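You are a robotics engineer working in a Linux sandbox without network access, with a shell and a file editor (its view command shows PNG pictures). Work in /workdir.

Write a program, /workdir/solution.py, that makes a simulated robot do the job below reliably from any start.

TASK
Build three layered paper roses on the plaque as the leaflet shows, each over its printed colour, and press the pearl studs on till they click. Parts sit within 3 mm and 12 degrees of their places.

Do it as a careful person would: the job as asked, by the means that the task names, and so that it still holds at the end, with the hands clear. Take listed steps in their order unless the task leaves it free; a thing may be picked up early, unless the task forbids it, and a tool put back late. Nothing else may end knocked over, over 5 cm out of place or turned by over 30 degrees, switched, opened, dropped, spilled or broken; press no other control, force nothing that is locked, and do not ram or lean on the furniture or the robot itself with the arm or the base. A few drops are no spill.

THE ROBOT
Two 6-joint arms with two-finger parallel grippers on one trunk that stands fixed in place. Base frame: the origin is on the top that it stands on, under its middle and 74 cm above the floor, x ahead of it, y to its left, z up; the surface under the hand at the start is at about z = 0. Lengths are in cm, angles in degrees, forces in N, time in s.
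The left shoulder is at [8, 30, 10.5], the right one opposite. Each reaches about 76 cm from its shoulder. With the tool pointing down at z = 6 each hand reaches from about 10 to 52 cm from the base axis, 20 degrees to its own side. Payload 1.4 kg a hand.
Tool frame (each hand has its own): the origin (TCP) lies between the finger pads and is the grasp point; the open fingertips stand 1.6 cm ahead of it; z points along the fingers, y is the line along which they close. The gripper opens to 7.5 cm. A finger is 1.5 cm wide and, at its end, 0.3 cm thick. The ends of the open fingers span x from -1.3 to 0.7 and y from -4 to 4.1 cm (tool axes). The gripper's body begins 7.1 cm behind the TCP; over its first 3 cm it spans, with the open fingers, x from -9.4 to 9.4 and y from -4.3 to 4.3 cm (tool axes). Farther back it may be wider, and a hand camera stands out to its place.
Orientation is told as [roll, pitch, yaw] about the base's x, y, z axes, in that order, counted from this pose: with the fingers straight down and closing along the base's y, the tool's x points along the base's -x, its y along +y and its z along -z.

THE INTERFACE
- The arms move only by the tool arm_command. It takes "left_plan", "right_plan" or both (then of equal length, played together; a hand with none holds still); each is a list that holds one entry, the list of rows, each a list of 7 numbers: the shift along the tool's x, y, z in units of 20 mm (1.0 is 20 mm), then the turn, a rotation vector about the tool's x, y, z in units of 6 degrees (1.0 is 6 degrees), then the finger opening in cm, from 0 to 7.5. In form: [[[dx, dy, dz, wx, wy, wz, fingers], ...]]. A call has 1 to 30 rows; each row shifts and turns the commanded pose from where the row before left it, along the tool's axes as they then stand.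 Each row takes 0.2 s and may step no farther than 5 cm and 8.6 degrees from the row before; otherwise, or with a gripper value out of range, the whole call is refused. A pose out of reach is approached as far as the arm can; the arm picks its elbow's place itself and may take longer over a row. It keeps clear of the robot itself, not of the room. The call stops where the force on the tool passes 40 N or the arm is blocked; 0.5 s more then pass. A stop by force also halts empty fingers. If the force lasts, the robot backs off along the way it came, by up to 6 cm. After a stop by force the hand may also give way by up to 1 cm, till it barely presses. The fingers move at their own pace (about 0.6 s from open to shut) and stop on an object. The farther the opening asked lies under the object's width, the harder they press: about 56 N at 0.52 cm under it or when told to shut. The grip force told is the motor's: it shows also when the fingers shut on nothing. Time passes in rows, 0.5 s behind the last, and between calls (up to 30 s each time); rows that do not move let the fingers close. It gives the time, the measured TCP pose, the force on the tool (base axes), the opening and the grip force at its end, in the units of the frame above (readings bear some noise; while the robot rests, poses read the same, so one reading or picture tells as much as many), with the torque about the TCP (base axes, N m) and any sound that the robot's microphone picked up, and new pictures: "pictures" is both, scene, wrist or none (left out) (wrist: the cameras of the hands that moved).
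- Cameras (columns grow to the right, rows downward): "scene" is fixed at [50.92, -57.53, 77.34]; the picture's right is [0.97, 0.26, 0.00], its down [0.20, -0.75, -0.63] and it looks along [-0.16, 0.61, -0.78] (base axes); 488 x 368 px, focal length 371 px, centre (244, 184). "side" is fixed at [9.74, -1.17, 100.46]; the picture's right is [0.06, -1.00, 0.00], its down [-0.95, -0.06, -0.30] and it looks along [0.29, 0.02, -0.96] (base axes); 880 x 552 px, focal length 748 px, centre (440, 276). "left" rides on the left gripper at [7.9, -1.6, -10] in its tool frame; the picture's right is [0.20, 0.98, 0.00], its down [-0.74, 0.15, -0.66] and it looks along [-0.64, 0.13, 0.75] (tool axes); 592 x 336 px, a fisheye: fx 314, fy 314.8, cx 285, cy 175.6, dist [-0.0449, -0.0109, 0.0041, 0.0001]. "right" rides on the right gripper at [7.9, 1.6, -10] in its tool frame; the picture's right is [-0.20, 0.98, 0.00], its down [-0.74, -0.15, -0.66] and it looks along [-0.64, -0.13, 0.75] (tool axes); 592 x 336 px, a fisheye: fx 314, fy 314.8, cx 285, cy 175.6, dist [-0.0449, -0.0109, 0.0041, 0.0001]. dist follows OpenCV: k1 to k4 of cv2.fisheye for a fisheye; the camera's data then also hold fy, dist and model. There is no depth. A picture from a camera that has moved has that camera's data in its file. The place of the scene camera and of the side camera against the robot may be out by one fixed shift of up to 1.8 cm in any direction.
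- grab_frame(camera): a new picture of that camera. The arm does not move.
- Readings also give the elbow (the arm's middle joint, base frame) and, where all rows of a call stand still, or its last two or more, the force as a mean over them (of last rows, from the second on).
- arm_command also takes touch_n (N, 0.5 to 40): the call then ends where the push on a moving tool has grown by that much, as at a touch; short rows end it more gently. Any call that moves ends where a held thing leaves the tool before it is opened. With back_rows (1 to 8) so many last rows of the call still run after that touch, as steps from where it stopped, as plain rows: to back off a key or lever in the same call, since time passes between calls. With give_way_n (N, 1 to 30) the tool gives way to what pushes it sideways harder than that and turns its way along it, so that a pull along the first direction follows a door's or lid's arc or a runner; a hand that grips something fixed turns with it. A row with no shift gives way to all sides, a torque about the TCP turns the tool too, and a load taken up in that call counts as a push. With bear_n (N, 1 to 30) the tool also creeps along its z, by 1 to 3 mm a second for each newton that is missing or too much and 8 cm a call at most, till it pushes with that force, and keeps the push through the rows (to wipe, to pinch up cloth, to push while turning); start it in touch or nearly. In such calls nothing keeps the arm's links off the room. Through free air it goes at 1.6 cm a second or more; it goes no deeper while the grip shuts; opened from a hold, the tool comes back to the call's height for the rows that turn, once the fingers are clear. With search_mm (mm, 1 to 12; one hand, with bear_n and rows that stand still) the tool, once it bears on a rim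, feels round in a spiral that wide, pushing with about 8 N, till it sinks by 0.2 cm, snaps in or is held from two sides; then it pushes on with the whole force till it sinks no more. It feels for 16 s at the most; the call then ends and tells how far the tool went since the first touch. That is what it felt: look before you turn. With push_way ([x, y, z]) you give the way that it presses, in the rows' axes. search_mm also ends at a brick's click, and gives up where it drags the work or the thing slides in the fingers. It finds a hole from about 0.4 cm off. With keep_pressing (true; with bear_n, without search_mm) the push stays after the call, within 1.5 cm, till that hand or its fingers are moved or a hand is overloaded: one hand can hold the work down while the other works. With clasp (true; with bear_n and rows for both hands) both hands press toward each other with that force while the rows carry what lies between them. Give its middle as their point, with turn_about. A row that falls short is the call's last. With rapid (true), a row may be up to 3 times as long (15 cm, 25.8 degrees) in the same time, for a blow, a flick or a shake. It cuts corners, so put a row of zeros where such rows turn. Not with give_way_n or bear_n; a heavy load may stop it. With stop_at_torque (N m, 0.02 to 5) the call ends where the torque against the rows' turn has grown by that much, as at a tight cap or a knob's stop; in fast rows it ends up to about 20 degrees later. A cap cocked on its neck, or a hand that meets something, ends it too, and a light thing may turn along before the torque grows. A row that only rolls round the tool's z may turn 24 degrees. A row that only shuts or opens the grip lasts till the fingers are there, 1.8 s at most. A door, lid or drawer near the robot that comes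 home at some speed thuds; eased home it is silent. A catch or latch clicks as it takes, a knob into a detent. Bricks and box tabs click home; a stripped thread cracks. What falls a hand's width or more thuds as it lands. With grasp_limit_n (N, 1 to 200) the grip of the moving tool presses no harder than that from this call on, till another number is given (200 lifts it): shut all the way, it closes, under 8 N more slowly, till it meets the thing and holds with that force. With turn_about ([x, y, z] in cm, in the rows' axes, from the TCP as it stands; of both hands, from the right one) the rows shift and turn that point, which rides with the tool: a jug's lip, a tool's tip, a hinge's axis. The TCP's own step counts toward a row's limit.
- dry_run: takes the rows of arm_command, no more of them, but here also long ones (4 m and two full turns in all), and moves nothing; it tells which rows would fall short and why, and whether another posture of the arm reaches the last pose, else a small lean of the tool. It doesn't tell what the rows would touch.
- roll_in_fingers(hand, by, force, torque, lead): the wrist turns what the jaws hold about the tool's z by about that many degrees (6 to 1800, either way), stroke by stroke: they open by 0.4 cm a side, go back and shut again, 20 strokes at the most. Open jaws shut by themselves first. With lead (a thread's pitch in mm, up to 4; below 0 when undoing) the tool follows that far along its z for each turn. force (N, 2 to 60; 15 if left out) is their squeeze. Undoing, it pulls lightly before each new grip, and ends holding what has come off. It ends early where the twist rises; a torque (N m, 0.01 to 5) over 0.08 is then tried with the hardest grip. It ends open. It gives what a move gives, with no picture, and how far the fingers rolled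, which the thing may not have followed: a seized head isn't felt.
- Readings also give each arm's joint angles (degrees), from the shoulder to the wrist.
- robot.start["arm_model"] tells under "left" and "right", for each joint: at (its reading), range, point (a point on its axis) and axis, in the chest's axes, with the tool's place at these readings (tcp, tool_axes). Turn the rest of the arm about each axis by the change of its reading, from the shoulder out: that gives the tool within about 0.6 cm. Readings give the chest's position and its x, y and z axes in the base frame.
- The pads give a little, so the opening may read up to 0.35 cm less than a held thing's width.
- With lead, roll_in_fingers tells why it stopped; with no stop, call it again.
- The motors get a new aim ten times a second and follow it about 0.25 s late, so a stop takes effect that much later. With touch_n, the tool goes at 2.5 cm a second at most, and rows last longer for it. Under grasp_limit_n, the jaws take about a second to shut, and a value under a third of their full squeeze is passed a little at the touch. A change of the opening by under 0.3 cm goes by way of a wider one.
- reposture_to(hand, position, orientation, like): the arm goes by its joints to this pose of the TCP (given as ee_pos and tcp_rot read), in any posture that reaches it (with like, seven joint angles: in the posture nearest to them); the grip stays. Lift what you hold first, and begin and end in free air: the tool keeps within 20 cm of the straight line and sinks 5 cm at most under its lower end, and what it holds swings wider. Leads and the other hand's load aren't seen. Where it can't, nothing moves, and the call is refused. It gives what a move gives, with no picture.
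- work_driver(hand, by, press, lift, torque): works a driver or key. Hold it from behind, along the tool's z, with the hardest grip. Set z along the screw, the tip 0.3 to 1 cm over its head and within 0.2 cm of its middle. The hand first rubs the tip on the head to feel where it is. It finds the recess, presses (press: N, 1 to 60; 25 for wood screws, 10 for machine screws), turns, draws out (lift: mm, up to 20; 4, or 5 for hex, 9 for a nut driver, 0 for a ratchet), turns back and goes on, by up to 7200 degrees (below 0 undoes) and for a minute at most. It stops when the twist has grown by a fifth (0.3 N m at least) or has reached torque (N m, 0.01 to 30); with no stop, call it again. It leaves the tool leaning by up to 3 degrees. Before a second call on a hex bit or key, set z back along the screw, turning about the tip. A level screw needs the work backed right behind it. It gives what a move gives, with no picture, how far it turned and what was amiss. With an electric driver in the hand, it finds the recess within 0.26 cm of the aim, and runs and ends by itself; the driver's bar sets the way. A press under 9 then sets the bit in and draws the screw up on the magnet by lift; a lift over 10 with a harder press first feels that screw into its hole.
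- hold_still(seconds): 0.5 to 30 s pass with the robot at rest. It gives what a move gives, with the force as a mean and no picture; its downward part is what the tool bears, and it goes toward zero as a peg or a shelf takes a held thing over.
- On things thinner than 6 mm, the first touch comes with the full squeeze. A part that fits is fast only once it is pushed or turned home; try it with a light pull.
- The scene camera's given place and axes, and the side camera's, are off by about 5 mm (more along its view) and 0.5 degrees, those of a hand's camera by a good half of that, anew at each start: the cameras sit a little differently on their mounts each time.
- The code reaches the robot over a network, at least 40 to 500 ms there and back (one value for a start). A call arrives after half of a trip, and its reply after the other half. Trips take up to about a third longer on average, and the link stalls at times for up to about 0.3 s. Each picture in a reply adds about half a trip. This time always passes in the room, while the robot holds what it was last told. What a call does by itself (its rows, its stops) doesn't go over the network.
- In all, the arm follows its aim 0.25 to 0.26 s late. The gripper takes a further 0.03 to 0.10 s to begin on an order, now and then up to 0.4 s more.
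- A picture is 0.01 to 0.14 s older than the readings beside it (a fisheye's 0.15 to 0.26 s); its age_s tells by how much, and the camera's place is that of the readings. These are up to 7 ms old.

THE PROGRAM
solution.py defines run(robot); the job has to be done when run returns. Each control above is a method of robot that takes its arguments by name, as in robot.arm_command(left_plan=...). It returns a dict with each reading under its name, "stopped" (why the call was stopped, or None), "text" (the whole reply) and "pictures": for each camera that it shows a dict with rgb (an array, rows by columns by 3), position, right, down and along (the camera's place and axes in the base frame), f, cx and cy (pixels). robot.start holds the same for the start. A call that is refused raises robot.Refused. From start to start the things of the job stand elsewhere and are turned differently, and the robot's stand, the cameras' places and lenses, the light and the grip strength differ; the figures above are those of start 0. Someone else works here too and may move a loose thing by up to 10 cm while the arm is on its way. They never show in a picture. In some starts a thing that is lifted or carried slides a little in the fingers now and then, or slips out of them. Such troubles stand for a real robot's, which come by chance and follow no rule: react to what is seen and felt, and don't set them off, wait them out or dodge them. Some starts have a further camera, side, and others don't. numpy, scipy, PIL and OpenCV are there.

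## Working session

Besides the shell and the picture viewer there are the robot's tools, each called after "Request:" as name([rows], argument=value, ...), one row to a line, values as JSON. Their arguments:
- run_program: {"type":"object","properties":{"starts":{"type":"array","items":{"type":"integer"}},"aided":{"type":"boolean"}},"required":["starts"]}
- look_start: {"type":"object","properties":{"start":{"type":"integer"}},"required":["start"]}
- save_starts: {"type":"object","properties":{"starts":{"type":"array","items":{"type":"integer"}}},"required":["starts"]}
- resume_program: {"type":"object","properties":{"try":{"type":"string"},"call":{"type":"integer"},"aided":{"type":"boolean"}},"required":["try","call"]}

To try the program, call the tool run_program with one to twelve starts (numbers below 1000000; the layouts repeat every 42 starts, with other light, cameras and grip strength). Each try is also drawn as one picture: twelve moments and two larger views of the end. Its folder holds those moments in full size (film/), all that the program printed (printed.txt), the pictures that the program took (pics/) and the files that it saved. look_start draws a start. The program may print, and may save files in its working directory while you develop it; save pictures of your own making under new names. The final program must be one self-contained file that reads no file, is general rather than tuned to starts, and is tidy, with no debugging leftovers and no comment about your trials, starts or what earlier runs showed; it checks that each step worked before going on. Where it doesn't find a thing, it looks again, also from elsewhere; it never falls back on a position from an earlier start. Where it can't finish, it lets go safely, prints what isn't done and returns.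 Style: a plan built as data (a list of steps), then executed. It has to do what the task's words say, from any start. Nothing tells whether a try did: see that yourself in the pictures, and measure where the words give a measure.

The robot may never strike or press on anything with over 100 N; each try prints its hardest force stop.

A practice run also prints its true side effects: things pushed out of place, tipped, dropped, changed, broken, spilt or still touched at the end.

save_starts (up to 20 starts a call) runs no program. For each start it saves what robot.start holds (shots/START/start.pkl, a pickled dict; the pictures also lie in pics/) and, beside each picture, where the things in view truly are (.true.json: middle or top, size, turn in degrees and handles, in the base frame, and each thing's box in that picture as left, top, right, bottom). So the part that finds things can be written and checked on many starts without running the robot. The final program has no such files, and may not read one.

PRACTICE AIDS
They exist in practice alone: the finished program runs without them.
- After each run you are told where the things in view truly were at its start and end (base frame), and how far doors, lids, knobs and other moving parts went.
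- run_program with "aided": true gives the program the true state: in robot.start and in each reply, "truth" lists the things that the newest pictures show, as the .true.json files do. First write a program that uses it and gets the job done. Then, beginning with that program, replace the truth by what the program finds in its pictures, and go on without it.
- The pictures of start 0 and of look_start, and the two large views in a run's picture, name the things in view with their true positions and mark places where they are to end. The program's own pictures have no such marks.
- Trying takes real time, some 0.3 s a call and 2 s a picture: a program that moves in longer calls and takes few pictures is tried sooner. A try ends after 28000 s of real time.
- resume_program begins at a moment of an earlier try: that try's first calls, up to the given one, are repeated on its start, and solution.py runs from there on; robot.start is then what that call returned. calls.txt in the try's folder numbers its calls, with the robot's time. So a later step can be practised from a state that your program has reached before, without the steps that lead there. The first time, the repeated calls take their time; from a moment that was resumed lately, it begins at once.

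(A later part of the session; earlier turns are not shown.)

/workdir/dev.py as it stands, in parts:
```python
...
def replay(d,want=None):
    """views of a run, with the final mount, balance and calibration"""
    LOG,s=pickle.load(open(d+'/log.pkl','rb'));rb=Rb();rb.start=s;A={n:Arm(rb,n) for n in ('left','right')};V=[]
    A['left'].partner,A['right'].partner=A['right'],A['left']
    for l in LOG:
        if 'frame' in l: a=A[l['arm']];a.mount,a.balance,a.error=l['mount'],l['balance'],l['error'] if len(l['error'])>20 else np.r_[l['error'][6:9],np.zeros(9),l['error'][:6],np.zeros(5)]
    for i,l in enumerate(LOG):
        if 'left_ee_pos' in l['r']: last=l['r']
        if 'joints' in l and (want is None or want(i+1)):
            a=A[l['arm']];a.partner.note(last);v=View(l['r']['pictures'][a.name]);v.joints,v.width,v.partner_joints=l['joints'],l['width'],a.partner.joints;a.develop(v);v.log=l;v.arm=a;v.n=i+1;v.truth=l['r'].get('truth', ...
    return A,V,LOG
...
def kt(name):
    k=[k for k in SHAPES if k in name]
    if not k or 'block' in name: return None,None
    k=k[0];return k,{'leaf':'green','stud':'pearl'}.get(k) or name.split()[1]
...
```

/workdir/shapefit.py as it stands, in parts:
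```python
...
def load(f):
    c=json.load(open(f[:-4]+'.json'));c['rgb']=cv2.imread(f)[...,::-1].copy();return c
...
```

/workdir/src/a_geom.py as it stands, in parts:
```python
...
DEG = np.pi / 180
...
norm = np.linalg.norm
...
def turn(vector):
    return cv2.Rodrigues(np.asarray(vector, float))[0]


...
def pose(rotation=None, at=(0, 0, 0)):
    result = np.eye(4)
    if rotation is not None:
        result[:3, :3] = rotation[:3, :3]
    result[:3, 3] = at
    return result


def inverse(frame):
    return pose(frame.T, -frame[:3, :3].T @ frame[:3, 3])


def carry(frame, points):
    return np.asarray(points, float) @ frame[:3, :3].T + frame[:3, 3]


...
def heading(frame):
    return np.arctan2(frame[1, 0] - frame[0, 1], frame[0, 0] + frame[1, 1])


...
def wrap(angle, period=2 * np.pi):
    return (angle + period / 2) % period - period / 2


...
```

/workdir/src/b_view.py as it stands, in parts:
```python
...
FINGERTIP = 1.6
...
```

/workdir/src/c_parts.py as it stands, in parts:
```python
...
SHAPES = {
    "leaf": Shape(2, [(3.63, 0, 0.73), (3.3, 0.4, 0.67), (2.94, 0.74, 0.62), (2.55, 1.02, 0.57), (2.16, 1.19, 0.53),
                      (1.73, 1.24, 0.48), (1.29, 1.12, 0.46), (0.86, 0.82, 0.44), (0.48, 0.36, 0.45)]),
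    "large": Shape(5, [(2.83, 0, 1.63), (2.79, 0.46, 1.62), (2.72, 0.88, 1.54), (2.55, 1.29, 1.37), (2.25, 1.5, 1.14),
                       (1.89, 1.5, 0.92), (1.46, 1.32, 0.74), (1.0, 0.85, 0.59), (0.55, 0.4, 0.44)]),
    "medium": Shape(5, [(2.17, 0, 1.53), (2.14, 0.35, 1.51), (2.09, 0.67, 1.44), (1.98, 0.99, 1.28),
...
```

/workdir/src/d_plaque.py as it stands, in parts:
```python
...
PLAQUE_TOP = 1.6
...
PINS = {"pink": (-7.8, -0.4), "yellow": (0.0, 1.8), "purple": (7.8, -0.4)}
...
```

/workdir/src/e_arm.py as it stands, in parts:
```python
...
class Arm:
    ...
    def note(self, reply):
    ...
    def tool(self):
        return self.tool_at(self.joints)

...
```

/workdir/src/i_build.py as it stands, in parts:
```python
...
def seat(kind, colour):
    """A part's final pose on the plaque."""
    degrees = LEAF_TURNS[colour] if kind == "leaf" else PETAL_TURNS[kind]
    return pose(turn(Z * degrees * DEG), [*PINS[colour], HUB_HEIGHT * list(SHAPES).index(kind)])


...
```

View /workdir/start0/pics/000_side.png

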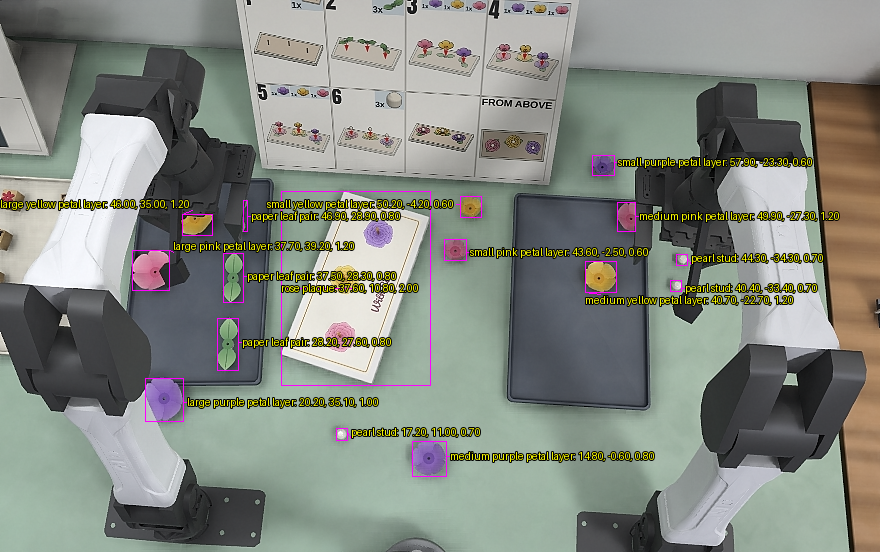

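```bash
cd /workdir && for s in 1 3 9 15 33 36 20; do echo "== $s"; cat runs/020_start$s/printed.txt | cut -c1-170; done; sed -n '/MOUNT small pink/,$p' runs/020_start6/trace.txt | cut -c1-210
```

```text
== 1
Not done: mount leaf purple: no hand can take it
Not done: mount large purple: the part below it is missing
Not done: mount medium purple: the part below it is missing
pink small: the right arm stopped: out of reach; trying again
Not done: mount small purple: the part below it is missing
Not done: mount stud purple: the part below it is missing
lepi+1 leye+1 lapi+1 laye+1 mepi+1 meye+1 smpi-13 smye+0 stpi-1 stye-3 cpu 47 pics 134
== 3
Not done: mount stud pink: no hand can take it
Not done: mount stud yellow: no hand can take it
Not done: mount stud purple: no hand can take it
lepi+0 leye+0 lepu+0 lapi+0 laye+1 lapu+0 mepi+0 meye+0 mepu+0 smpi+0 smye-6 smpu-2 cpu 56 pics 161
== 9
Not done: mount leaf pink: no hand can take it
Not done: mount leaf yellow: no hand can take it
Not done: mount leaf purple: no hand can take it
Not done: mount large pink: the part below it is missing
Not done: mount large yellow: the part below it is missing
Not done: mount large purple: the part below it is missing
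Not done: mount medium pink: the part below it is missing
Not done: mount medium yellow: the part below it is missing
Not done: mount medium purple: the part below it is missing
Not done: mount small pink: the part below it is missing
Not done: mount small yellow: the part below it is missing
Not done: mount small purple: the part below it is missing
Not done: mount stud pink: the part below it is missing
Not done: mount stud yellow: the part below it is missing
Not done: mount stud purple: the part below it is missing
 cpu 18 pics 24
== 15
pink leaf: it isn't under the hand; trying again
purple leaf: the right arm stopped: out of reach; trying again
Not done: mount leaf purple: no hand can take it
Not done: mount large purple: the part below it is missing
Not done: mount medium purple: the part below it is missing
Not done: mount small purple: the part below it is missing
Not done: mount stud pink: no hand can take it
Not done: mount stud yellow: no hand can take it
Not done: mount stud purple: the part below it is missing
lepi-1 leye+0 lapi+0 laye+0 mepi+0 meye+0 smpi-5 smye+0 cpu 48 pics 123
== 33
Not done: mount leaf pink: no hand can take it
Not done: mount leaf yellow: no hand can take it
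Not done: mount leaf purple: no hand can take it
Not done: mount large pink: the part below it is missing
Not done: mount large yellow: the part below it is missing
Not done: mount large purple: the part below it is missing
Not done: mount medium pink: the part below it is missing
Not done: mount medium yellow: the part below it is missing
Not done: mount medium purple: the part below it is missing
Not done: mount small pink: the part below it is missing
Not done: mount small yellow: the part below it is missing
Not done: mount small purple: the part below it is missing
Not done: mount stud pink: the part below it is missing
Not done: mount stud yellow: the part below it is missing
Not done: mount stud purple: the part below it is missing
 cpu 18 pics 23
== 36
purple leaf: it isn't under the hand; trying again
purple leaf: it isn't under the hand; trying again
purple leaf: it isn't under the hand; trying again
purple leaf: it isn't under the hand; trying again
purple leaf: it isn't under the hand; trying again
purple leaf: the left arm stopped: stopped in row 4 (left hand): the force on the tool passed its limit at 40 N (the readings are from after the stop); the commanded pose
Not done: mount leaf purple: it didn't get on its pin
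pink large: the left arm stopped: stopped in row 19 (left hand): the arm was blocked (arm near the robot's body); the commanded pose is now the measured one; trying again
Not done: mount large pink: no hand can take it
Not done: mount large purple: the part below it is missing
Not done: mount medium pink: the part below it is missing
yellow medium: the right arm stopped: stopped in row 3 (right hand): the held thing left the tool; the commanded pose is now the measured one; trying again
yellow medium: it slipped out of the fingers; trying again
Not done: mount medium yellow: it isn't to be found
Not done: mount medium purple: the part below it is missing
Not done: mount small pink: the part below it is missing
Not done: mount small yellow: the part below it is missing
Not done: mount small purple: the part below it is missing
Not done: mount stud pink: the part below it is missing
Not done: mount stud yellow: the part below it is missing
Not done: mount stud purple: the part below it is missing
lepi+1 leye+0 laye+0 cpu 57 pics 130
== 20
pink small: the right arm stopped: stopped in row 12 (right hand): the held thing left the tool; the commanded pose is now the measured one; trying again
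pink small: it slipped out of the fingers; trying again
Not done: mount small pink: it isn't to be found
yellow small: the left arm stopped: stopped in row 4 (left hand): the held thing left the tool; the commanded pose is now the measured one; trying again
yellow small: it slipped out of the fingers; trying again
Not done: mount small yellow: it isn't to be found
Not done: mount stud pink: the part below it is missing
Not done: mount stud yellow: the part below it is missing
lepi+0 leye+0 lepu+0 lapi+0 laye+1 lapu+0 mepi+0 meye+0 mepu+1 smpu-1 stpu+4 cpu 96 pics 242
#449 MOUNT small pink
#452   choose left cost 0.4 tilt 0 spin 36 direct 1 [ 11.54 -14.48   0.00] lean 0
#457   choose left cost 0.3 tilt 0 spin 29 direct 1 [ 11.64 -14.40  -0.00] lean 1
#463     held [-0.25  0.02  2.32] lean 3 z -0.28 0.95 3.07
#465     held [-0.25  0.02  2.32] lean 6 z 6.31 0.96 3.07
#468     held [-0.25  0.02  2.32] lean 0 z 6.16 0.91 3.07
#468       tip [-1.84  1.57 -2.04] sd [ 0.01  0.01  0.03] true [ 2.27  0.57  2.20] [8.1, -5.4, 1.2]
#471   over [-31  26  86  71   0   0]
#472     held [-0.25  0.02  2.32] lean 0 z 4.66 0.45 3.07
#472       tip [-0.04  0.03 -0.60] sd [ 0.01  0.01  0.03] true [-0.06 -0.08  0.80] [-0.2, -0.7, 0.1]
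#475     held [-0.25  0.02  2.32] lean 1 z 3.91 0.24 3.07
#475       tip [-0.01  0.00  0.09] sd [ 0.01  0.01  0.03] true [-0.14 -0.02  0.10] [-1.6, 0.2, 1.9]
#479     held [-0.25  0.02  2.32] lean 2 z 3.30 0.25 3.07
#479       tip [-0.10  0.05  0.77] sd [ 0.01  0.01  0.03] true [ 0.00  0.00 -0.60] [0.5, -1.1, -0.8]
#484   =>  None (array([-0.14, -0.02, -0.00]), 0, -4)
#484 MOUNT small yellow
#485   choose left cost 1.7 tilt 0 spin 20 direct 1 [ 8.29 -0.56  0.00] lean 0
#489   choose left cost 1.9 tilt 0 spin 20 direct 1 [ 8.47 -0.65 -0.01] lean 1
#490       arm_command ["left hand out of reach, approached as far as the arm can: row 3 (row 3: the arm would meet the robot's body; short by 0.7 cm and 0.0 degrees)"]
#491   !! move the left arm stopped: out of reach
#494       dry_run ["left hand would fall short: row 15 (row 15: the arm would meet the robot's body; short by 0.8 cm and 0.0 degrees; no clear posture reaches the last pose from here; it does with the tool tur
#495       dry_run ["left hand would fall short: row 13, 14, 15 (row 13: the arm would meet the robot's body; short by 0.9 cm and 0.0 degrees; no clear posture reaches the last pose from here)"]
#496       dry_run ["left hand would fall short: row 13, 14, 15 (row 13: the arm would meet the robot's body; short by 0.9 cm and 0.0 degrees; no clear posture reaches the last pose from here)"]
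#499   choose right cost 4.7 tilt 10 spin -6 direct 0 [ 8.47 -0.65 -0.01] lean 1
#505       dry_run ["left hand would fall short: row 13, 14, 15 (row 13: the arm would meet the robot's body; short by 1.0 cm and 0.0 degrees; no clear posture reaches the last pose from here)"]
#506       dry_run ["left hand would fall short: row 14, 15 (row 14: the arm would meet the robot's body; short by 0.8 cm and 0.0 degrees; no clear posture reaches the last pose from here)"]
#507   choose right cost 5.0 tilt 10 spin -6 direct 0 [ 8.32 -0.71  0.01] lean 1
#511       dry_run ["right hand would fall short: row 15 (row 15: the arm would meet the robot's body; short by 0.4 cm and 0.0 degrees; no clear posture reaches the last pose from here; it does with the tool tu
#512   choose right cost 6.9 tilt 22 spin -5 direct 0 [ 8.27 -0.68  0.00] lean 1
#515       arm_command ["right hand out of reach, approached as far as the arm can: row 2 (row 2: the arm would meet the robot's body; short by 0.8 cm and 1.0 degrees)"]
#516   !! move the right arm stopped: out of reach
#521       dry_run ["left hand would fall short: row 13, 14, 15 (row 13: the arm would meet the robot's body; short by 0.9 cm and 0.0 degrees; no clear posture reaches the last pose from here)"]
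#522       dry_run ["left hand would fall short: row 14, 15 (row 14: the arm would meet the robot's body; short by 0.7 cm and 0.0 degrees; no clear posture reaches the last pose from here)"]
#523       dry_run ["left hand would fall short: row 13, 14, 15 (row 13: the arm would meet the robot's body; short by 1.0 cm and 0.0 degrees; no clear posture reaches the last pose from here)"]
#524       dry_run ["right hand would fall short: row 13, 14, 15 (row 13: the arm would meet the robot's body; short by 0.7 cm and 0.0 degrees; no clear posture reaches the last pose from here)"]
#525       dry_run ["right hand would fall short: row 14, 15 (row 14: the arm would meet the robot's body; short by 0.5 cm and 0.0 degrees; no clear posture reaches the last pose from here)"]
#526       dry_run ["right hand would fall short: row 13, 14, 15 (row 13: the arm would meet the robot's body; short by 0.9 cm and 0.0 degrees; no clear posture reaches the last pose from here)"]
#527       dry_run ["right hand would fall short: row 13, 14, 15 (row 13: the arm would meet the robot's body; short by 1.0 cm and 1.0 degrees; no clear posture reaches the last pose from here)"]
#528       dry_run ["left hand would fall short: row 13, 14, 15 (row 13: the arm would meet the robot's body; short by 1.3 cm and 2.0 degrees; no clear posture reaches the last pose from here)"]
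#529       dry_run ["right hand would fall short: row 13, 14, 15 (row 13: the arm would meet the robot's body; short by 0.6 cm and 1.0 degrees; no clear posture reaches the last pose from here)"]
#530       dry_run ["left hand would fall short: row 13, 14, 15 (row 13: the arm would meet the robot's body; short by 0.9 cm and 1.0 degrees; no clear posture reaches the last pose from here)"]
#531   choose right cost 8.3 tilt -28 spin 91 direct 0 [ 8.27 -0.68  0.00] lean 1
#539       dry_run ["left hand would fall short: row 13, 14, 15 (row 13: the arm would meet the robot's body; short by 0.8 cm and 0.0 degrees; no clear posture reaches the last pose from here)"]
#540       dry_run ["left hand would fall short: row 13, 14, 15 (row 13: the arm would meet the robot's body; short by 1.0 cm and 0.0 degrees; no clear posture reaches the last pose from here)"]
#541       dry_run ["left hand would fall short: row 13, 14, 15 (row 13: the arm would meet the robot's body; short by 1.0 cm and 0.0 degrees; no clear posture reaches the last pose from here)"]
#542       dry_run ["right hand would fall short: row 15 (row 15: the arm would meet the robot's body; short by 1.3 cm and 0.0 degrees; no clear posture reaches the last pose from here; it does with the tool tu
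#543   choose right cost 6.9 tilt 0 spin -22 direct 0 [ 8.10 -0.56  0.01] lean 0
#547   choose right cost 5.7 tilt 0 spin -22 direct 0 [ 8.38 -0.53  0.01] lean 1
#553     held [-0.09  0.03  2.36] lean 3 z -0.08 0.94 3.07
#555     held [-0.09  0.03  2.36] lean 4 z 6.25 0.99 3.07
#558     held [-0.09  0.03  2.36] lean 1 z 6.68 0.96 3.07
#565   set down [ 20.00   0.00   0.00]
#568   choose left cost 0.3 tilt 0 spin -11 direct 1 [ 20.00   0.00   0.00] lean 0
#572   choose left cost 0.3 tilt 0 spin -12 direct 1 [20.36 -0.08 -0.01] lean 1
#578     held [-0.10  0.04  2.38] lean 2 z -0.22 0.99 3.04
#580     held [-0.10  0.04  2.38] lean 2 z 6.28 0.97 3.04
#583     held [-0.10  0.04  2.38] lean 1 z 6.18 0.93 3.04
#583       tip [-2.31  1.04 -2.15] sd [ 0.04  0.02  0.02] true [ 2.10  1.19  2.20] [-8.3, 7.4, -3.6]
#585   over [-38  40  64  77  -1   6]
#586     held [-0.10  0.04  2.38] lean 1 z 4.39 0.32 3.04
#586       tip [ 0.09 -0.29 -0.29] sd [ 0.04  0.02  0.02] true [-0.30  0.10  0.40] [3.2, -2.9, 0.5]
#590     held [-0.10  0.04  2.38] lean 1 z 4.34 0.41 3.04
#590       tip [ 0.06  0.09 -0.27] sd [ 0.04  0.02  0.02] true [-0.06 -0.08  0.40] [1.4, -0.2, -0.6]
#593     held [-0.10  0.04  2.38] lean 0 z 4.33 0.44 3.04
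#593       tip [-0.05  0.08 -0.26] sd [ 0.04  0.02  0.02] true [ 0.00  0.00  0.40] [1.0, -0.9, 1.0]
#596     held [-0.10  0.04  2.38] lean 0 z 3.84 0.25 3.04
#596       tip [-0.04 -0.01  0.17] sd [ 0.04  0.02  0.02] true [-0.08  0.06 -0.10] [-3.6, 2.6, 0.8]
#598     held [-0.10  0.04  2.38] lean 1 z 3.36 0.26 3.04
#598       tip [-0.00 -0.04  0.65] sd [ 0.04  0.01  0.02] true [-0.08  0.06 -0.60] [-5.0, 3.6, 0.2]
#603   =>  None (array([-0.08,  0.06, -0.00]), 0, 1)
#603 MOUNT small purple
#604   choose left cost 1.6 tilt 10 spin -95 direct 1 [48.34  0.80 -0.01] lean 0
#608   choose left cost 1.5 tilt 10 spin -95 direct 1 [48.42  0.67 -0.01] lean 0
#618     held [-0.26  0.08  2.30] lean 3 z 0.07 0.94 3.1
#620     held [-0.26  0.08  2.30] lean 6 z 5.93 0.99 3.1
#623     held [-0.26  0.08  2.30] lean 3 z 5.86 0.63 3.1
#623       tip [-2.05 -0.67 -1.81] sd [ 0.01  0.01  0.03] true [ 0.67  2.11  2.00] [-8.7, 5.7, -2.3]
#626   over [-40  47  53  83 -10  62]
#627     held [-0.26  0.08  2.30] lean 1 z 4.65 0.24 3.1
#627       tip [ 0.06 -0.01 -0.54] sd [ 0.01  0.01  0.03] true [ 0.00  0.00  0.70] [1.9, -0.8, 1.0]
#635     held [-0.26  0.08  2.30] lean 0 z 4.57 0.33 3.1
#635       tip [-0.15  0.13 -0.45] sd [ 0.01  0.01  0.03] true [ 0.28  0.04  0.60] [2.3, -3.0, 0.0]
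#638     held [-0.26  0.08  2.30] lean 1 z 4.58 0.24 3.1
#638       tip [ 0.07 -0.09 -0.47] sd [ 0.01  0.01  0.03] true [-0.08  0.06  0.60] [5.0, -4.6, 2.7]
#640     held [-0.26  0.08  2.30] lean 0 z 4.56 0.28 3.1
#640       tip [-0.04  0.00 -0.45] sd [ 0.01  0.01  0.03] true [ 0.14  0.02  0.60] [5.4, -4.4, 2.3]
#644     held [-0.26  0.08  2.30] lean 1 z 3.67 0.2 3.1
#644       tip [-0.02 -0.03  0.35] sd [ 0.01  0.01  0.02] true [ 0.00  0.00 -0.20] [-4.8, 3.1, 1.1]
#648     held [-0.26  0.08  2.30] lean 2 z 3.36 0.01 3.1
#648       tip [ 0.01 -0.03  0.79] sd [ 0.01  0.01  0.02] true [ 0.00  0.00 -0.60] [1.4, -0.7, -0.9]
#653   =>  None (array([-0.08,  0.06, -0.00]), 0, 2)
#653 MOUNT stud pink
#656   choose right cost 1.3 tilt 10 spin 4 direct 1 [ 37.95 -32.62   0.00] lean 0
#660   choose right cost 1.5 tilt 10 spin 4 direct 1 [ 37.86 -32.72  -0.01] lean 0
#667     held [-0.14  0.02  2.19] lean 0 z -0.04 0.9 1.25
#669     held [-0.14  0.02  2.19] lean 0 z 6.40 1.05 1.25
#672     held [-0.14  0.02  2.19] lean 0 z 6.47 0.57 1.25
#672       tip [ 2.91 -0.74 -2.33] sd [ 0.03  0.02  0.06] true [-0.70 -2.90  2.55] [-3.3, -9.6, -1.3]
#675   over [ 65  51  46  78 -10 106]
#676     held [-0.14  0.02  2.19] lean 1 z 4.15 1.0 1.25
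#676       tip [ 0.03  0.30 -0.06] sd [ 0.02  0.02  0.03] true [ 0.30  0.00  0.15] [1.6, 2.7, 1.7]
#680     held [-0.14  0.02  2.19] lean 0 z 4.96 0.95 1.25
#680       tip [-0.00  0.20 -0.92] sd [ 0.02  0.02  0.03] true [ 0.20  0.00  1.05] [-2.6, -4.1, -0.2]
#689     held [-0.14  0.02  2.19] lean 1 z 4.80 0.95 1.25
#689       tip [-0.06 -0.29 -0.74] sd [ 0.02  0.02  0.03] true [-0.30  0.10  0.85] [0.4, 1.4, 1.2]
#696     held [-0.14  0.02  2.19] lean 0 z 4.74 0.95 1.25
#696       tip [-0.10 -0.04 -0.69] sd [ 0.02  0.02  0.03] true [ 0.00  0.10  0.85] [-2.4, -2.1, 1.3]
#707     held [-0.14  0.02  2.19] lean 0 z 3.90 1.0 1.25
#707       tip [-0.09 -0.29  0.11] sd [ 0.02  0.02  0.03] true [-0.30  0.10  0.05] [-2.4, -9.1, 0.4]
#711     held [-0.14  0.02  2.19] lean 1 z 3.83 0.95 1.25
#711       tip [-0.14 -0.27  0.14] sd [ 0.02  0.02  0.03] true [-0.30  0.10  0.05] [-2.2, -4.3, 3.4]
#717     held [-0.14  0.02  2.19] lean 0 z 6.06 0.5 1.25
#717       tip [ 2.78 -0.61 -1.84] sd [ 0.03  0.02  0.06] true [-0.60 -2.80  2.05] [4.0, 10.8, 2.4]
#720   over [ 65  50  47  77  -9 107]
#721     held [-0.14  0.02  2.19] lean 0 z 4.52 1.0 1.25
#721       tip [-0.07  0.10 -0.44] sd [ 0.02  0.02  0.03] true [ 0.10  0.10  0.55] [-1.0, -2.5, -1.4]
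#724     held [-0.14  0.02  2.19] lean 0 z 4.19 0.9 1.25
#724       tip [-0.08 -0.02 -0.08] sd [ 0.02  0.02  0.03] true [ 0.00  0.10  0.25] [1.4, 2.0, 0.7]
#731     held [-0.14  0.02  2.19] lean 0 z 4.05 1.05 1.25
#731       tip [ 0.07 -0.12 -0.00] sd [ 0.02  0.02  0.03] true [-0.10 -0.10  0.15] [-3.8, -8.5, -1.0]
#733     held [-0.14  0.02  2.19] lean 1 z 3.52 1.0 1.25
#733       tip [ 0.03 -0.02  0.51] sd [ 0.02  0.02  0.03] true [ 0.00  0.00 -0.35] [-3.6, -8.1, -0.6]
#737       arm_command ['heard: snap']
#737   pressed [-6.6, -12.2, 1.3]
#742   =>  None (array([ 0.00, -0.10,  0.10]), 0, 1)
#742 MOUNT stud yellow
#743   choose right cost 1.9 tilt -10 spin 52 direct 1 [50.58 -7.82 -0.05] lean 0
#747   choose right cost 1.9 tilt -10 spin 52 direct 1 [50.42 -7.52 -0.03] lean 0
#758     held [-0.09  0.01  1.98] lean 0 z -0.14 1.0 1.25
#760     held [-0.09  0.01  1.98] lean 4 z 6.20 1.0 1.25
#763     held [-0.09  0.01  1.98] lean 3 z 6.65 0.79 1.25
#763       tip [-1.43 -2.31 -2.65] sd [ 0.05  0.03  0.04] true [-2.30  1.40  2.75] [-4.1, -4.2, -1.0]
#766   over [ 48  48  49  74   2   1]
#767     held [-0.10  0.05  2.03] lean 1 z 4.51 0.85 1.25
#767       tip [ 0.20  0.01 -0.47] sd [ 0.03  0.01  0.02] true [ 0.00 -0.20  0.65] [-1.1, -0.7, -0.3]
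#776     held [-0.10  0.05  2.03] lean 1 z 4.57 0.88 1.25
#776       tip [-0.11  0.01 -0.48] sd [ 0.03  0.01  0.02] true [ 0.00  0.10  0.65] [1.2, 2.7, 0.5]
#781     held [ 0.01  0.06  1.82] lean 2 z 4.17 1.0 1.25
#781       tip [ 0.36  0.42 -0.18] sd [ 0.03  0.01  0.02] true [ 0.30 -0.30  0.05] [-3.8, -5.0, 0.8]
#783       arm_command ['heard: snap']
#785     held [ 0.01  0.06  1.82] lean 1 z 3.48 0.89 1.25
#785       tip [ 0.07  0.06  0.46] sd [ 0.03  0.01  0.02] true [-0.10  0.00 -0.55] [-6.9, -8.7, 2.1]
#785   pressed [-6.9, -8.7, 2.1]
#790   =>  None (array([ 0.00,  0.00,  0.10]), 0, 1)
#790 MOUNT stud purple
#791   choose right cost 0.3 tilt 0 spin -51 direct 1 [43.39 -3.22 -0.03] lean 0
#795   choose right cost 0.3 tilt 0 spin -51 direct 1 [43.48 -3.44 -0.03] lean 0
#805     held [-0.13  0.01  2.12] lean 1 z 0.28 0.58 1.25
#807     held [-0.00 -0.02  2.67] lean 6 z 6.26 0.96 1.25
#810     held [-0.00 -0.02  2.67] lean 0 z 5.70 0.92 1.25
#810       tip [-1.75 -1.33 -1.55] sd [ 0.01  0.01  0.03] true [-1.20  1.60  1.95] [2.6, 2.7, -0.9]
#816   over [43 39 65 77  1 -3]
#817     held [-0.00 -0.02  2.67] lean 1 z 4.44 1.0 1.25
#817       tip [ 0.15  0.27 -0.34] sd [ 0.01  0.01  0.03] true [ 0.40 -0.30  0.75] [0.6, 0.7, 0.0]
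#825     held [-0.00 -0.02  2.67] lean 0 z 4.41 0.92 1.25
#825       tip [-0.06 -0.07 -0.30] sd [ 0.01  0.01  0.03] true [ 0.00 -0.10  0.75] [2.1, 2.6, 0.1]
#830     held [-0.00 -0.02  2.67] lean 1 z 3.97 1.0 1.25
#830       tip [ 0.00 -0.03  0.07] sd [ 0.01  0.01  0.03] true [ 0.10 -0.10  0.35] [-2.6, -2.7, 1.3]
#834     held [-0.00 -0.02  2.67] lean 1 z 3.60 1.0 1.25
#834       tip [ 0.05  0.00  0.39] sd [ 0.01  0.01  0.03] true [ 0.10 -0.20  0.05] [-6.2, -5.2, 2.4]
#838     held [-0.00 -0.02  2.67] lean 1 z 5.78 0.77 1.25
#838       tip [-1.99 -1.83 -1.75] sd [ 0.01  0.01  0.03] true [-1.70  1.80  2.15] [-5.1, -4.3, -1.9]
#843   over [43 39 64 77  1 -3]
#844     held [-0.00 -0.02  2.67] lean 1 z 4.49 1.0 1.25
#844       tip [ 0.13  0.18 -0.40] sd [ 0.01  0.01  0.03] true [ 0.30 -0.30  0.85] [1.6, 2.6, 0.6]
#849     held [-0.00 -0.02  2.67] lean 0 z 4.42 1.0 1.25
#849       tip [-0.13 -0.06 -0.35] sd [ 0.01  0.01  0.03] true [ 0.00  0.00  0.75] [1.1, 1.6, 0.8]
#855     held [-0.00 -0.02  2.67] lean 2 z 3.75 1.0 1.25
#855       tip [ 0.07  0.10  0.27] sd [ 0.01  0.01  0.03] true [ 0.20 -0.20  0.15] [-4.5, -3.5, -1.3]
#859     held [-0.00 -0.02  2.67] lean 1 z 3.60 1.0 1.25
#859       tip [ 0.09  0.11  0.40] sd [ 0.01  0.01  0.03] true [ 0.20 -0.20  0.05] [-4.8, -4.1, 2.9]
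#863     held [-0.00 -0.02  2.67] lean 1 z 5.99 0.85 1.25
#863       tip [-1.87 -1.71 -1.97] sd [ 0.01  0.01  0.03] true [-1.60  1.70  2.35] [-6.9, -5.6, -2.4]
#867   over [43 39 63 78  1 -3]
#868     held [-0.00 -0.02  2.67] lean 1 z 4.44 1.0 1.25
#868       tip [ 0.02  0.11 -0.35] sd [ 0.01  0.01  0.03] true [ 0.20 -0.20  0.75] [1.6, 2.3, 1.1]
#873     held [-0.00 -0.02  2.67] lean 0 z 4.40 1.0 1.25
#873       tip [-0.12 -0.06 -0.32] sd [ 0.01  0.01  0.03] true [ 0.00  0.00  0.75] [-3.2, -2.5, -1.6]
#877     held [-0.00 -0.02  2.67] lean 1 z 3.87 1.0 1.25
#877       tip [-0.03 -0.01  0.14] sd [ 0.01  0.01  0.03] true [ 0.10 -0.10  0.25] [-3.0, -3.0, 0.8]
#881     held [-0.00 -0.02  2.67] lean 2 z 3.58 1.0 1.25
#881       tip [ 0.06  0.02  0.39] sd [ 0.01  0.01  0.03] true [ 0.10 -0.20  0.05] [-5.1, -4.5, 2.8]
#885     held [-0.00 -0.02  2.67] lean 1 z 5.97 0.77 1.25
#885       tip [-1.86 -1.71 -1.92] sd [ 0.01  0.01  0.03] true [-1.60  1.70  2.35] [-7.8, -8.7, -4.1]
#888   over [43 39 64 77  0 -3]
#888   !! thread it doesn't go over the pin
#892     held [-0.00 -0.02  2.67] lean 0 z 5.87 0.96 1.25
#899   set down [ 38.00 -44.00   0.00]
#900   choose right cost 0.0 tilt 0 spin 3 direct 1 [ 38.00 -44.00   0.00] lean 0
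#904   choose right cost 0.3 tilt 0 spin 3 direct 1 [ 37.72 -44.10  -0.01] lean 0
#913     held [-0.05  0.01  2.19] lean 0 z -0.06 1.05 1.25
#915     held [-0.05  0.01  2.19] lean 1 z 6.60 1.0 1.25
#918     held [-0.05  0.01  2.19] lean 2 z 6.67 1.05 1.25
#918       tip [-1.65 -1.65 -2.65] sd [ 0.01  0.01  0.03] true [-1.60  1.60  2.75] [-6.7, -5.8, -2.6]
#920   over [43 40 64 77  1 -3]
#921     held [-0.05  0.01  2.19] lean 0 z 4.57 0.86 1.25
#921       tip [ 0.08 -0.02 -0.48] sd [ 0.01  0.01  0.03] true [ 0.00 -0.10  0.65] [1.1, 1.9, 0.5]
#924     held [-0.05  0.01  2.19] lean 0 z 4.57 0.91 1.25
#924       tip [-0.02 -0.10 -0.45] sd [ 0.01  0.01  0.03] true [-0.10  0.00  0.55] [1.6, 2.3, 0.3]
#929     held [-0.05  0.01  2.19] lean 1 z 3.79 0.95 1.25
#929       tip [-0.06  0.07  0.22] sd [ 0.01  0.01  0.03] true [ 0.10  0.10 -0.05] [-4.4, -3.0, 1.1]
#930       arm_command ['heard: snap']
#932     held [-0.05  0.01  2.19] lean 1 z 3.41 0.94 1.25
#932       tip [-0.07 -0.03  0.63] sd [ 0.01  0.01  0.02] true [ 0.00  0.10 -0.55] [0.0, 1.2, 2.8]
#932   pressed [0.0, 1.2, 2.8]
#937   =>  None (array([ 0.00,  0.10,  0.10]), 0, 3)
```

```bash
cd /workdir && cat > yaws.py <<'E'
from dev import *
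for r in sys.argv[1:]:
  d=glob.glob('runs/'+r)[0];LOG,s=pickle.load(open(d+'/log.pkl','rb'));last={};P=None;print('==',r)
  marks={int(l.split()[0][1:]):l.strip() for l in open(d+'/trace.txt') if 'MOUNT' in l};m='';prev=0
  for i,l in enumerate(LOG):
    T=l['r'].get('truth',[])
    if i in marks: m=marks[i]
    if l['call']!='grab_frame': continue
    for x in T:
        if 'plaque' in x['name']: P=pose(turn(Z*x['yaw']*DEG),[*x['centre'][:2],PLAQUE_TOP])
    if P is None: continue
    out=[]
    for x in T:
        k,t=kt(x['name'])
        if not k or k=='stud': continue
        c=carry(inverse(P),x['centre'])
        for col,p in PINS.items():
            if norm(c[:2]-p)<.5 and c[2]-x['size'][2]/2-seat(k,col)[2,3]<.2:
                y=round(wrap(x['yaw']*DEG-heading(P@seat(k,col)),SHAPES[k].period)/DEG)
                if abs(y-last.get((k,col),(0,0))[0])>2: out.append('%s %s %+d (was %+d at %d)'%(k,col,y,*last.get((k,col),(0,0))));last[k,col]=y,i+1
                else: last[k,col]=last.get((k,col),(y,0))[0],i+1
    if out: print(i+1,m,out)
E
python yaws.py 020_start6 020_start1 020_start3 020_start15 019_start21 020_start20; python - <<'E'
import pickle
LOG,s=pickle.load(open('/workdir/runs/020_start6/log.pkl','rb'))
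for x in [l for l in LOG if l['call']=='grab_frame'][-1]['r']['truth']: print(x)
E
```

```text
== 020_start6
484 #449 MOUNT small pink ['large pink -23 (was +0 at 479)', 'medium pink +4 (was +0 at 479)', 'small pink -4 (was +0 at 0)', 'leaf pink -2 (was +1 at 479)']
742 #653 MOUNT stud pink ['large pink +19 (was -23 at 733)', 'medium pink -26 (was +4 at 733)', 'small pink -35 (was -4 at 733)', 'leaf pink -11 (was -2 at 733)']
790 #742 MOUNT stud yellow ['large yellow -35 (was +1 at 785)', 'medium yellow -28 (was +1 at 785)', 'small yellow -15 (was +1 at 785)']
== 020_start1
354 #305 MOUNT small pink ['small pink -13 (was +0 at 0)']
481 #433 MOUNT stud yellow ['medium yellow -2 (was +1 at 475)', 'small yellow -4 (was +0 at 475)']
== 020_start3
596 #561 MOUNT small yellow ['small yellow -6 (was +0 at 0)']
== 020_start15
475 #400 MOUNT small pink ['medium pink +5 (was +0 at 470)', 'small pink -5 (was +0 at 0)']
== 019_start21
525 #489 MOUNT small yellow ['medium yellow -15 (was +1 at 520)', 'small yellow +29 (was +0 at 0)']
606 #565 MOUNT stud pink ['small pink -22 (was +1 at 601)', 'medium yellow -20 (was -15 at 601)', 'small yellow +25 (was +29 at 601)']
648 #606 MOUNT stud yellow ['medium yellow -13 (was -20 at 642)', 'small yellow +32 (was +25 at 642)']
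697 #648 MOUNT stud purple ['small purple -2 (was +1 at 692)']
== 020_start20
702 #644 MOUNT small yellow ['medium yellow +5 (was +0 at 689)']
932 #885 MOUNT small purple ['medium purple -2 (was +1 at 926)']
975 #932 MOUNT stud purple ['small purple +3 (was -1 at 970)']
{'name': 'rose plaque', 'centre': [34.8, 4.9, 2.0], 'size': [25.0, 13.0, 4.1], 'yaw': -90.0, 'tilt': 0, 'foot_top_z': [0.0, 4.1]}
{'name': 'paper leaf pair', 'centre': [36.6, 5.0, 2.0], 'size': [7.2, 2.3, 0.8], 'yaw': 101.0, 'tilt': 0, 'foot_top_z': [1.6, 2.4]}
{'name': 'large pink petal layer', 'centre': [34.4, 12.7, 2.9], 'size': [5.6, 5.6, 1.7], 'yaw': 110.0, 'tilt': 0, 'foot_top_z': [2.1, 3.7]}
{'name': 'medium pink petal layer', 'centre': [34.4, 12.7, 3.3], 'size': [4.3, 4.3, 1.6], 'yaw': -115.0, 'tilt': 0, 'foot_top_z': [2.5, 4.1]}
{'name': 'small pink petal layer', 'centre': [34.4, 12.7, 3.6], 'size': [3.1, 3.1, 1.3], 'yaw': -160.0, 'tilt': 0, 'foot_top_z': [3.0, 4.2]}
{'name': 'paper leaf pair', 'centre': [34.4, 12.7, 2.0], 'size': [7.2, 2.3, 0.8], 'yaw': -46.0, 'tilt': 0, 'foot_top_z': [1.6, 2.4]}
{'name': 'large yellow petal layer', 'centre': [36.6, 5.0, 2.9], 'size': [5.6, 5.6, 1.7], 'yaw': 55.0, 'tilt': 0, 'foot_top_z': [2.1, 3.7]}
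{'name': 'medium yellow petal layer', 'centre': [36.6, 5.0, 3.3], 'size': [4.3, 4.3, 1.6], 'yaw': 98.0, 'tilt': 0, 'foot_top_z': [2.5, 4.1]}
{'name': 'small yellow petal layer', 'centre': [36.6, 4.9, 3.6], 'size': [3.1, 3.1, 1.3], 'yaw': 76.0, 'tilt': 0, 'foot_top_z': [3.0, 4.2]}
{'name': 'paper leaf pair', 'centre': [34.5, -2.9, 2.0], 'size': [7.2, 2.3, 0.8], 'yaw': 35.0, 'tilt': 0, 'foot_top_z': [1.6, 2.4]}
{'name': 'large purple petal layer', 'centre': [34.5, -2.9, 2.9], 'size': [5.6, 5.6, 1.7], 'yaw': -53.0, 'tilt': 0, 'foot_top_z': [2.1, 3.7]}
{'name': 'medium purple petal layer', 'centre': [34.4, -2.9, 3.3], 'size': [4.3, 4.3, 1.6], 'yaw': -20.0, 'tilt': 0, 'foot_top_z': [2.5, 4.1]}
{'name': 'small purple petal layer', 'centre': [34.5, -2.9, 3.6], 'size': [3.1, 3.1, 1.3], 'yaw': 90.0, 'tilt': 0, 'foot_top_z': [3.0, 4.2]}
{'name': 'pearl stud', 'centre': [34.3, 12.7, 4.2], 'size': [1.4, 1.4, 1.4], 'yaw': -89.0, 'tilt': 0, 'foot_top_z': [3.5, 5.0]}
{'name': 'pearl stud', 'centre': [36.6, 4.9, 4.2], 'size': [1.4, 1.4, 1.4], 'yaw': -109.0, 'tilt': 0, 'foot_top_z': [3.5, 5.0]}
{'name': 'pearl stud', 'centre': [34.5, -2.9, 4.2], 'size': [1.4, 1.4, 1.4], 'yaw': -37.0, 'tilt': 0, 'foot_top_z': [3.5, 5.0]}
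```

View /workdir/runs/020_start6/film.png

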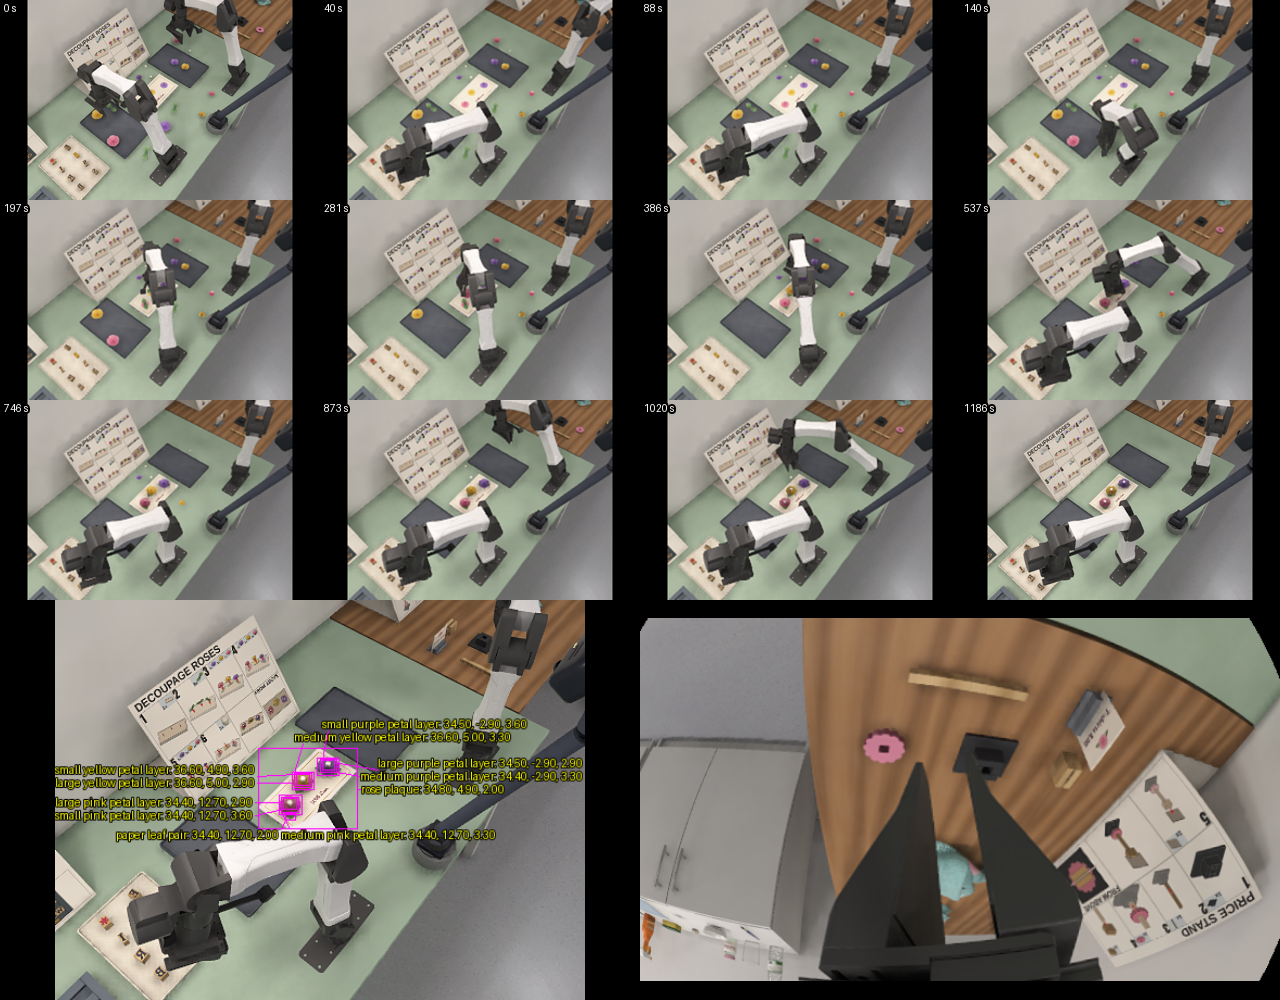

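```bash
cd /workdir && cat > steps.py <<'E'
from dev import *
np.set_printoptions(precision=2,suppress=True,linewidth=220,floatmode='fixed',sign=' ')
d=glob.glob('runs/'+sys.argv[1])[0];A,V,LOG=replay(d,lambda n:0)
for rng in sys.argv[2:]:
    a,b=map(int,rng.split('-'));arm=A[[l for l in LOG[:b] if 'arm' in l][-1]['arm']];ref=None;print()
    for i in range(a-1,b):
        l=LOG[i];r=l['r']
        if 'left_ee_pos' in r:
            arm.note(r);tip=carry(arm.tool,Z*FINGERTIP)
            if ref is None: ref=tip;R=arm.tool[:3,:3];j0=arm.joints
            rows=l['kw'].get(arm.name+'_plan',[[[0]*7]])[0]
            print(i+1,l['call'][:5],len(rows),'open %.2f w %.2f'%(rows[-1][6],arm.width),'tip(tool axes)',(tip-ref)@R,'z %.2f'%tip[2],'dj',(arm.joints-j0)/DEG,r[arm.name+'_force'],r.get('heard',''),(r['stopped'] or '')[:60])
        else: print(i+1,l['call'])
E
python steps.py 020_start6 476-484 732-742 782-790; python steps.py 019_start21 518-525 599-606;  python steps.py 020_start1 346-354
```

```text
476 arm_c 3 open 0.00 w 3.07 tip(tool axes) [ 0.00  0.00  0.00] z 4.25 dj [ 0.00  0.00  0.00  0.00  0.00  0.00] [-3.4, 1.7, 2.6]  
477 arm_c 3 open 0.00 w 3.07 tip(tool axes) [ 0.22  0.08  0.25] z 4.01 dj [ 0.06  0.48  0.05  0.37  0.20  0.04] [-2.2, 0.8, 1.2]  
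478 arm_c 3 open 0.00 w 3.07 tip(tool axes) [ 0.18  0.03  0.22] z 4.04 dj [ 0.12  0.46 -0.01  0.35 -0.09 -0.02] [0.5, -1.1, -0.8]  
479 grab_frame
480 arm_c 3 open 0.00 w 3.07 tip(tool axes) [ 0.15  0.01  0.23] z 4.03 dj [ 0.02  0.43  0.03  0.24  0.01 -0.02] [1.3, -0.4, -0.2]  
481 arm_c 4 open 3.57 w 3.55 tip(tool axes) [ 0.17  0.04  0.20] z 4.06 dj [ 0.13  0.37  0.05  0.28 -0.09 -0.03] [-0.2, 0.0, -0.8]  
482 arm_c 4 open 3.57 w 3.55 tip(tool axes) [ 0.21 -0.01 -1.16] z 5.42 dj [ 0.10 -2.01 -0.04  0.75 -0.11 -0.00] [4.9, -3.0, -0.9]  
483 arm_c 4 open 3.57 w 3.55 tip(tool axes) [ 0.48  0.01 -3.70] z 7.97 dj [ 0.25 -2.89 -4.62  6.01 -0.11 -0.05] [-0.2, -0.2, -3.8]  
484 grab_frame

732 arm_c 3 open 0.00 w 1.25 tip(tool axes) [ 0.00  0.00  0.00] z 4.13 dj [ 0.00  0.00  0.00  0.00  0.00  0.00] [-3.6, -8.1, -0.6]  
733 grab_frame
734 arm_c 3 open 0.00 w 1.25 tip(tool axes) [ 0.03 -0.04  0.06] z 4.08 dj [-0.02  0.36 -0.55  0.28 -0.03  0.01] [-6.0, -13.0, -1.4]  
735 arm_c 3 open 0.00 w 1.25 tip(tool axes) [ 0.07 -0.03  0.08] z 4.07 dj [-0.08  0.35 -0.51  0.24 -0.02  0.06] [-2.1, -2.3, 2.5]  
736 arm_c 3 open 0.00 w 1.25 tip(tool axes) [ 0.04 -0.03  0.10] z 4.04 dj [-0.00  0.39 -0.48  0.24 -0.14  0.08] [-3.4, -5.4, 2.9]  
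737 arm_c 3 open 0.00 w 1.25 tip(tool axes) [ 0.03  0.03  0.18] z 3.96 dj [ 0.08  0.66 -0.75  0.57 -0.45  0.05] [-6.6, -12.2, 1.3] snap 
738 arm_c 3 open 0.00 w 1.25 tip(tool axes) [ 0.05  0.03  0.09] z 4.05 dj [ 0.06  0.49 -0.65  0.53 -0.42  0.08] [1.6, 1.6, 2.0]  
739 arm_c 4 open 1.75 w 1.73 tip(tool axes) [ 0.32 -0.01 -0.08] z 4.27 dj [ 0.02  0.35 -0.64  0.28 -1.04  0.12] [-1.1, -1.2, 0.6]  
740 arm_c 4 open 1.75 w 1.73 tip(tool axes) [ 0.44  0.04 -1.10] z 5.29 dj [ 0.11 -0.73 -0.89  0.97 -1.17  0.05] [4.0, 9.4, 0.8]  
741 arm_c 4 open 1.75 w 1.73 tip(tool axes) [ 1.06 -0.07 -3.57] z 7.83 dj [ -0.08   1.31 -10.50   8.25  -1.09   0.09] [-4.8, -11.0, -3.7]  
742 grab_frame

782 arm_c 4 open 0.00 w 1.25 tip(tool axes) [ 0.00  0.00  0.00] z 4.26 dj [ 0.00  0.00  0.00  0.00  0.00  0.00] [-6.3, -6.6, 1.6]  
783 arm_c 4 open 0.00 w 1.25 tip(tool axes) [-0.31  0.02  0.60] z 3.71 dj [ 0.01  1.10 -0.72 -0.48  0.10 -0.01] [-9.3, -8.7, 0.3] snap 
784 arm_c 3 open 0.00 w 1.25 tip(tool axes) [-0.31 -0.06  0.61] z 3.70 dj [-0.04  1.08 -0.65 -0.52 -0.01 -0.06] [-6.9, -8.7, 2.1]  
785 grab_frame
786 arm_c 3 open 0.00 w 1.25 tip(tool axes) [-0.34  0.03  0.52] z 3.79 dj [ 0.07  1.19 -1.09 -0.20  0.01  0.03] [2.2, 0.7, 0.6]  
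787 arm_c 4 open 1.75 w 1.73 tip(tool axes) [-0.56  0.02 -0.13] z 4.47 dj [ 0.02  0.25 -0.95 -0.40  0.02 -0.03] [0.5, 0.5, 1.3]  
788 arm_c 4 open 1.75 w 1.73 tip(tool axes) [-0.67 -0.00 -1.05] z 5.39 dj [-0.05 -1.09 -0.67 -0.33  0.06  0.04] [6.1, 6.3, 1.5]  
789 arm_c 4 open 1.75 w 1.73 tip(tool axes) [-0.86 -0.05 -3.31] z 7.66 dj [-0.19  0.52 -8.82  6.40  0.06  0.08] [-9.3, -10.1, -4.5]  
790 grab_frame

518 arm_c 3 open 0.00 w 3.07 tip(tool axes) [ 0.00  0.00  0.00] z 4.18 dj [ 0.00  0.00  0.00  0.00  0.00  0.00] [-2.1, -2.9, 1.5]  
519 arm_c 3 open 0.00 w 3.07 tip(tool axes) [ 0.02 -0.04  0.21] z 3.96 dj [-0.02  0.24  0.14 -0.19 -0.07  0.01] [-0.9, 0.0, 1.7]  
520 grab_frame
521 arm_c 3 open 0.00 w 3.07 tip(tool axes) [ 0.04 -0.01  0.20] z 3.98 dj [-0.04  0.19  0.18 -0.15  0.02  0.04] [-0.9, -0.9, 0.9]  
522 arm_c 4 open 3.70 w 3.75 tip(tool axes) [ 0.13  0.18  0.15] z 4.04 dj [-0.02  0.21  0.08  0.30  0.42  0.02] [-1.5, -2.3, -0.9]  
523 arm_c 4 open 3.70 w 3.75 tip(tool axes) [ 0.30  0.22 -0.80] z 4.99 dj [-0.09 -1.29  0.14  0.90  0.41  0.20] [1.4, 4.6, -0.9]  
524 arm_c 4 open 3.70 w 3.75 tip(tool axes) [ 0.32  0.19 -3.66] z 7.85 dj [-0.33 -1.72 -5.77  6.74  0.49  0.26] [-0.4, -0.1, -3.3]  
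525 grab_frame

599 arm_c 3 open 0.00 w 1.24 tip(tool axes) [ 0.00  0.00  0.00] z 4.05 dj [ 0.00  0.00  0.00  0.00  0.00  0.00] [-3.6, -4.7, 2.6] snap 
600 arm_c 3 open 0.00 w 1.24 tip(tool axes) [ 0.01 -0.03 -0.00] z 4.05 dj [ 0.00 -0.02  0.02 -0.01 -0.10 -0.00] [-0.8, -2.9, 3.4]  
601 grab_frame
602 arm_c 3 open 0.00 w 1.24 tip(tool axes) [-0.00  0.00 -0.03] z 4.09 dj [-0.00 -0.11  0.06 -0.05  0.00  0.00] [0.3, -0.4, 2.2]  
603 arm_c 4 open 2.00 w 2.04 tip(tool axes) [ 0.03  0.16 -0.12] z 4.18 dj [ 0.10 -0.14 -0.10  0.24  0.31 -0.10] [0.7, 1.0, 2.2]  
604 arm_c 4 open 2.00 w 2.04 tip(tool axes) [ 0.18  0.09 -1.35] z 5.40 dj [-0.05 -2.46 -0.03  0.90  0.32  0.06] [3.6, 3.6, -0.9]  
605 arm_c 4 open 2.00 w 2.04 tip(tool axes) [ 0.33 -0.04 -3.79] z 7.85 dj [-0.35 -3.55 -4.21  5.87  0.32  0.15] [-0.5, 0.4, -3.8]  
606 grab_frame

346 grab_frame
347 arm_c 3 open 0.00 w 3.04 tip(tool axes) [ 0.00  0.00  0.00] z 4.04 dj [ 0.00  0.00  0.00  0.00  0.00  0.00] [-0.2, -7.0, 0.7]  
348 grab_frame
349 arm_c 3 open 0.00 w 3.04 tip(tool axes) [ 0.01  0.01 -0.05] z 4.09 dj [ 0.09 -0.00 -0.08  0.11 -0.14  0.01] [0.4, 0.7, 0.9]  
350 arm_c 4 open 3.54 w 3.55 tip(tool axes) [ 0.06  0.01 -0.06] z 4.11 dj [ 0.05 -0.10  0.04  0.09 -0.15  0.04] [0.3, 4.0, 2.3]  
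351 arm_c 4 open 3.54 w 3.55 tip(tool axes) [ 0.25  0.12 -0.47] z 4.55 dj [ 0.08 -0.73  0.01  0.61 -0.17  0.03] [-0.5, 4.4, -3.6]  
352 arm_c 4 open 3.54 w 3.55 tip(tool axes) [ 0.33  0.08 -1.13] z 5.21 dj [ 0.09 -1.78 -0.11  0.79 -0.23  0.04] [-0.3, 3.6, -0.9]  
353 arm_c 4 open 3.54 w 3.55 tip(tool axes) [ 0.75  0.15 -3.51] z 7.63 dj [ 0.33 -5.40 -0.70  1.81 -0.73 -0.55] [1.2, 1.1, -1.7]  
354 grab_frame
```

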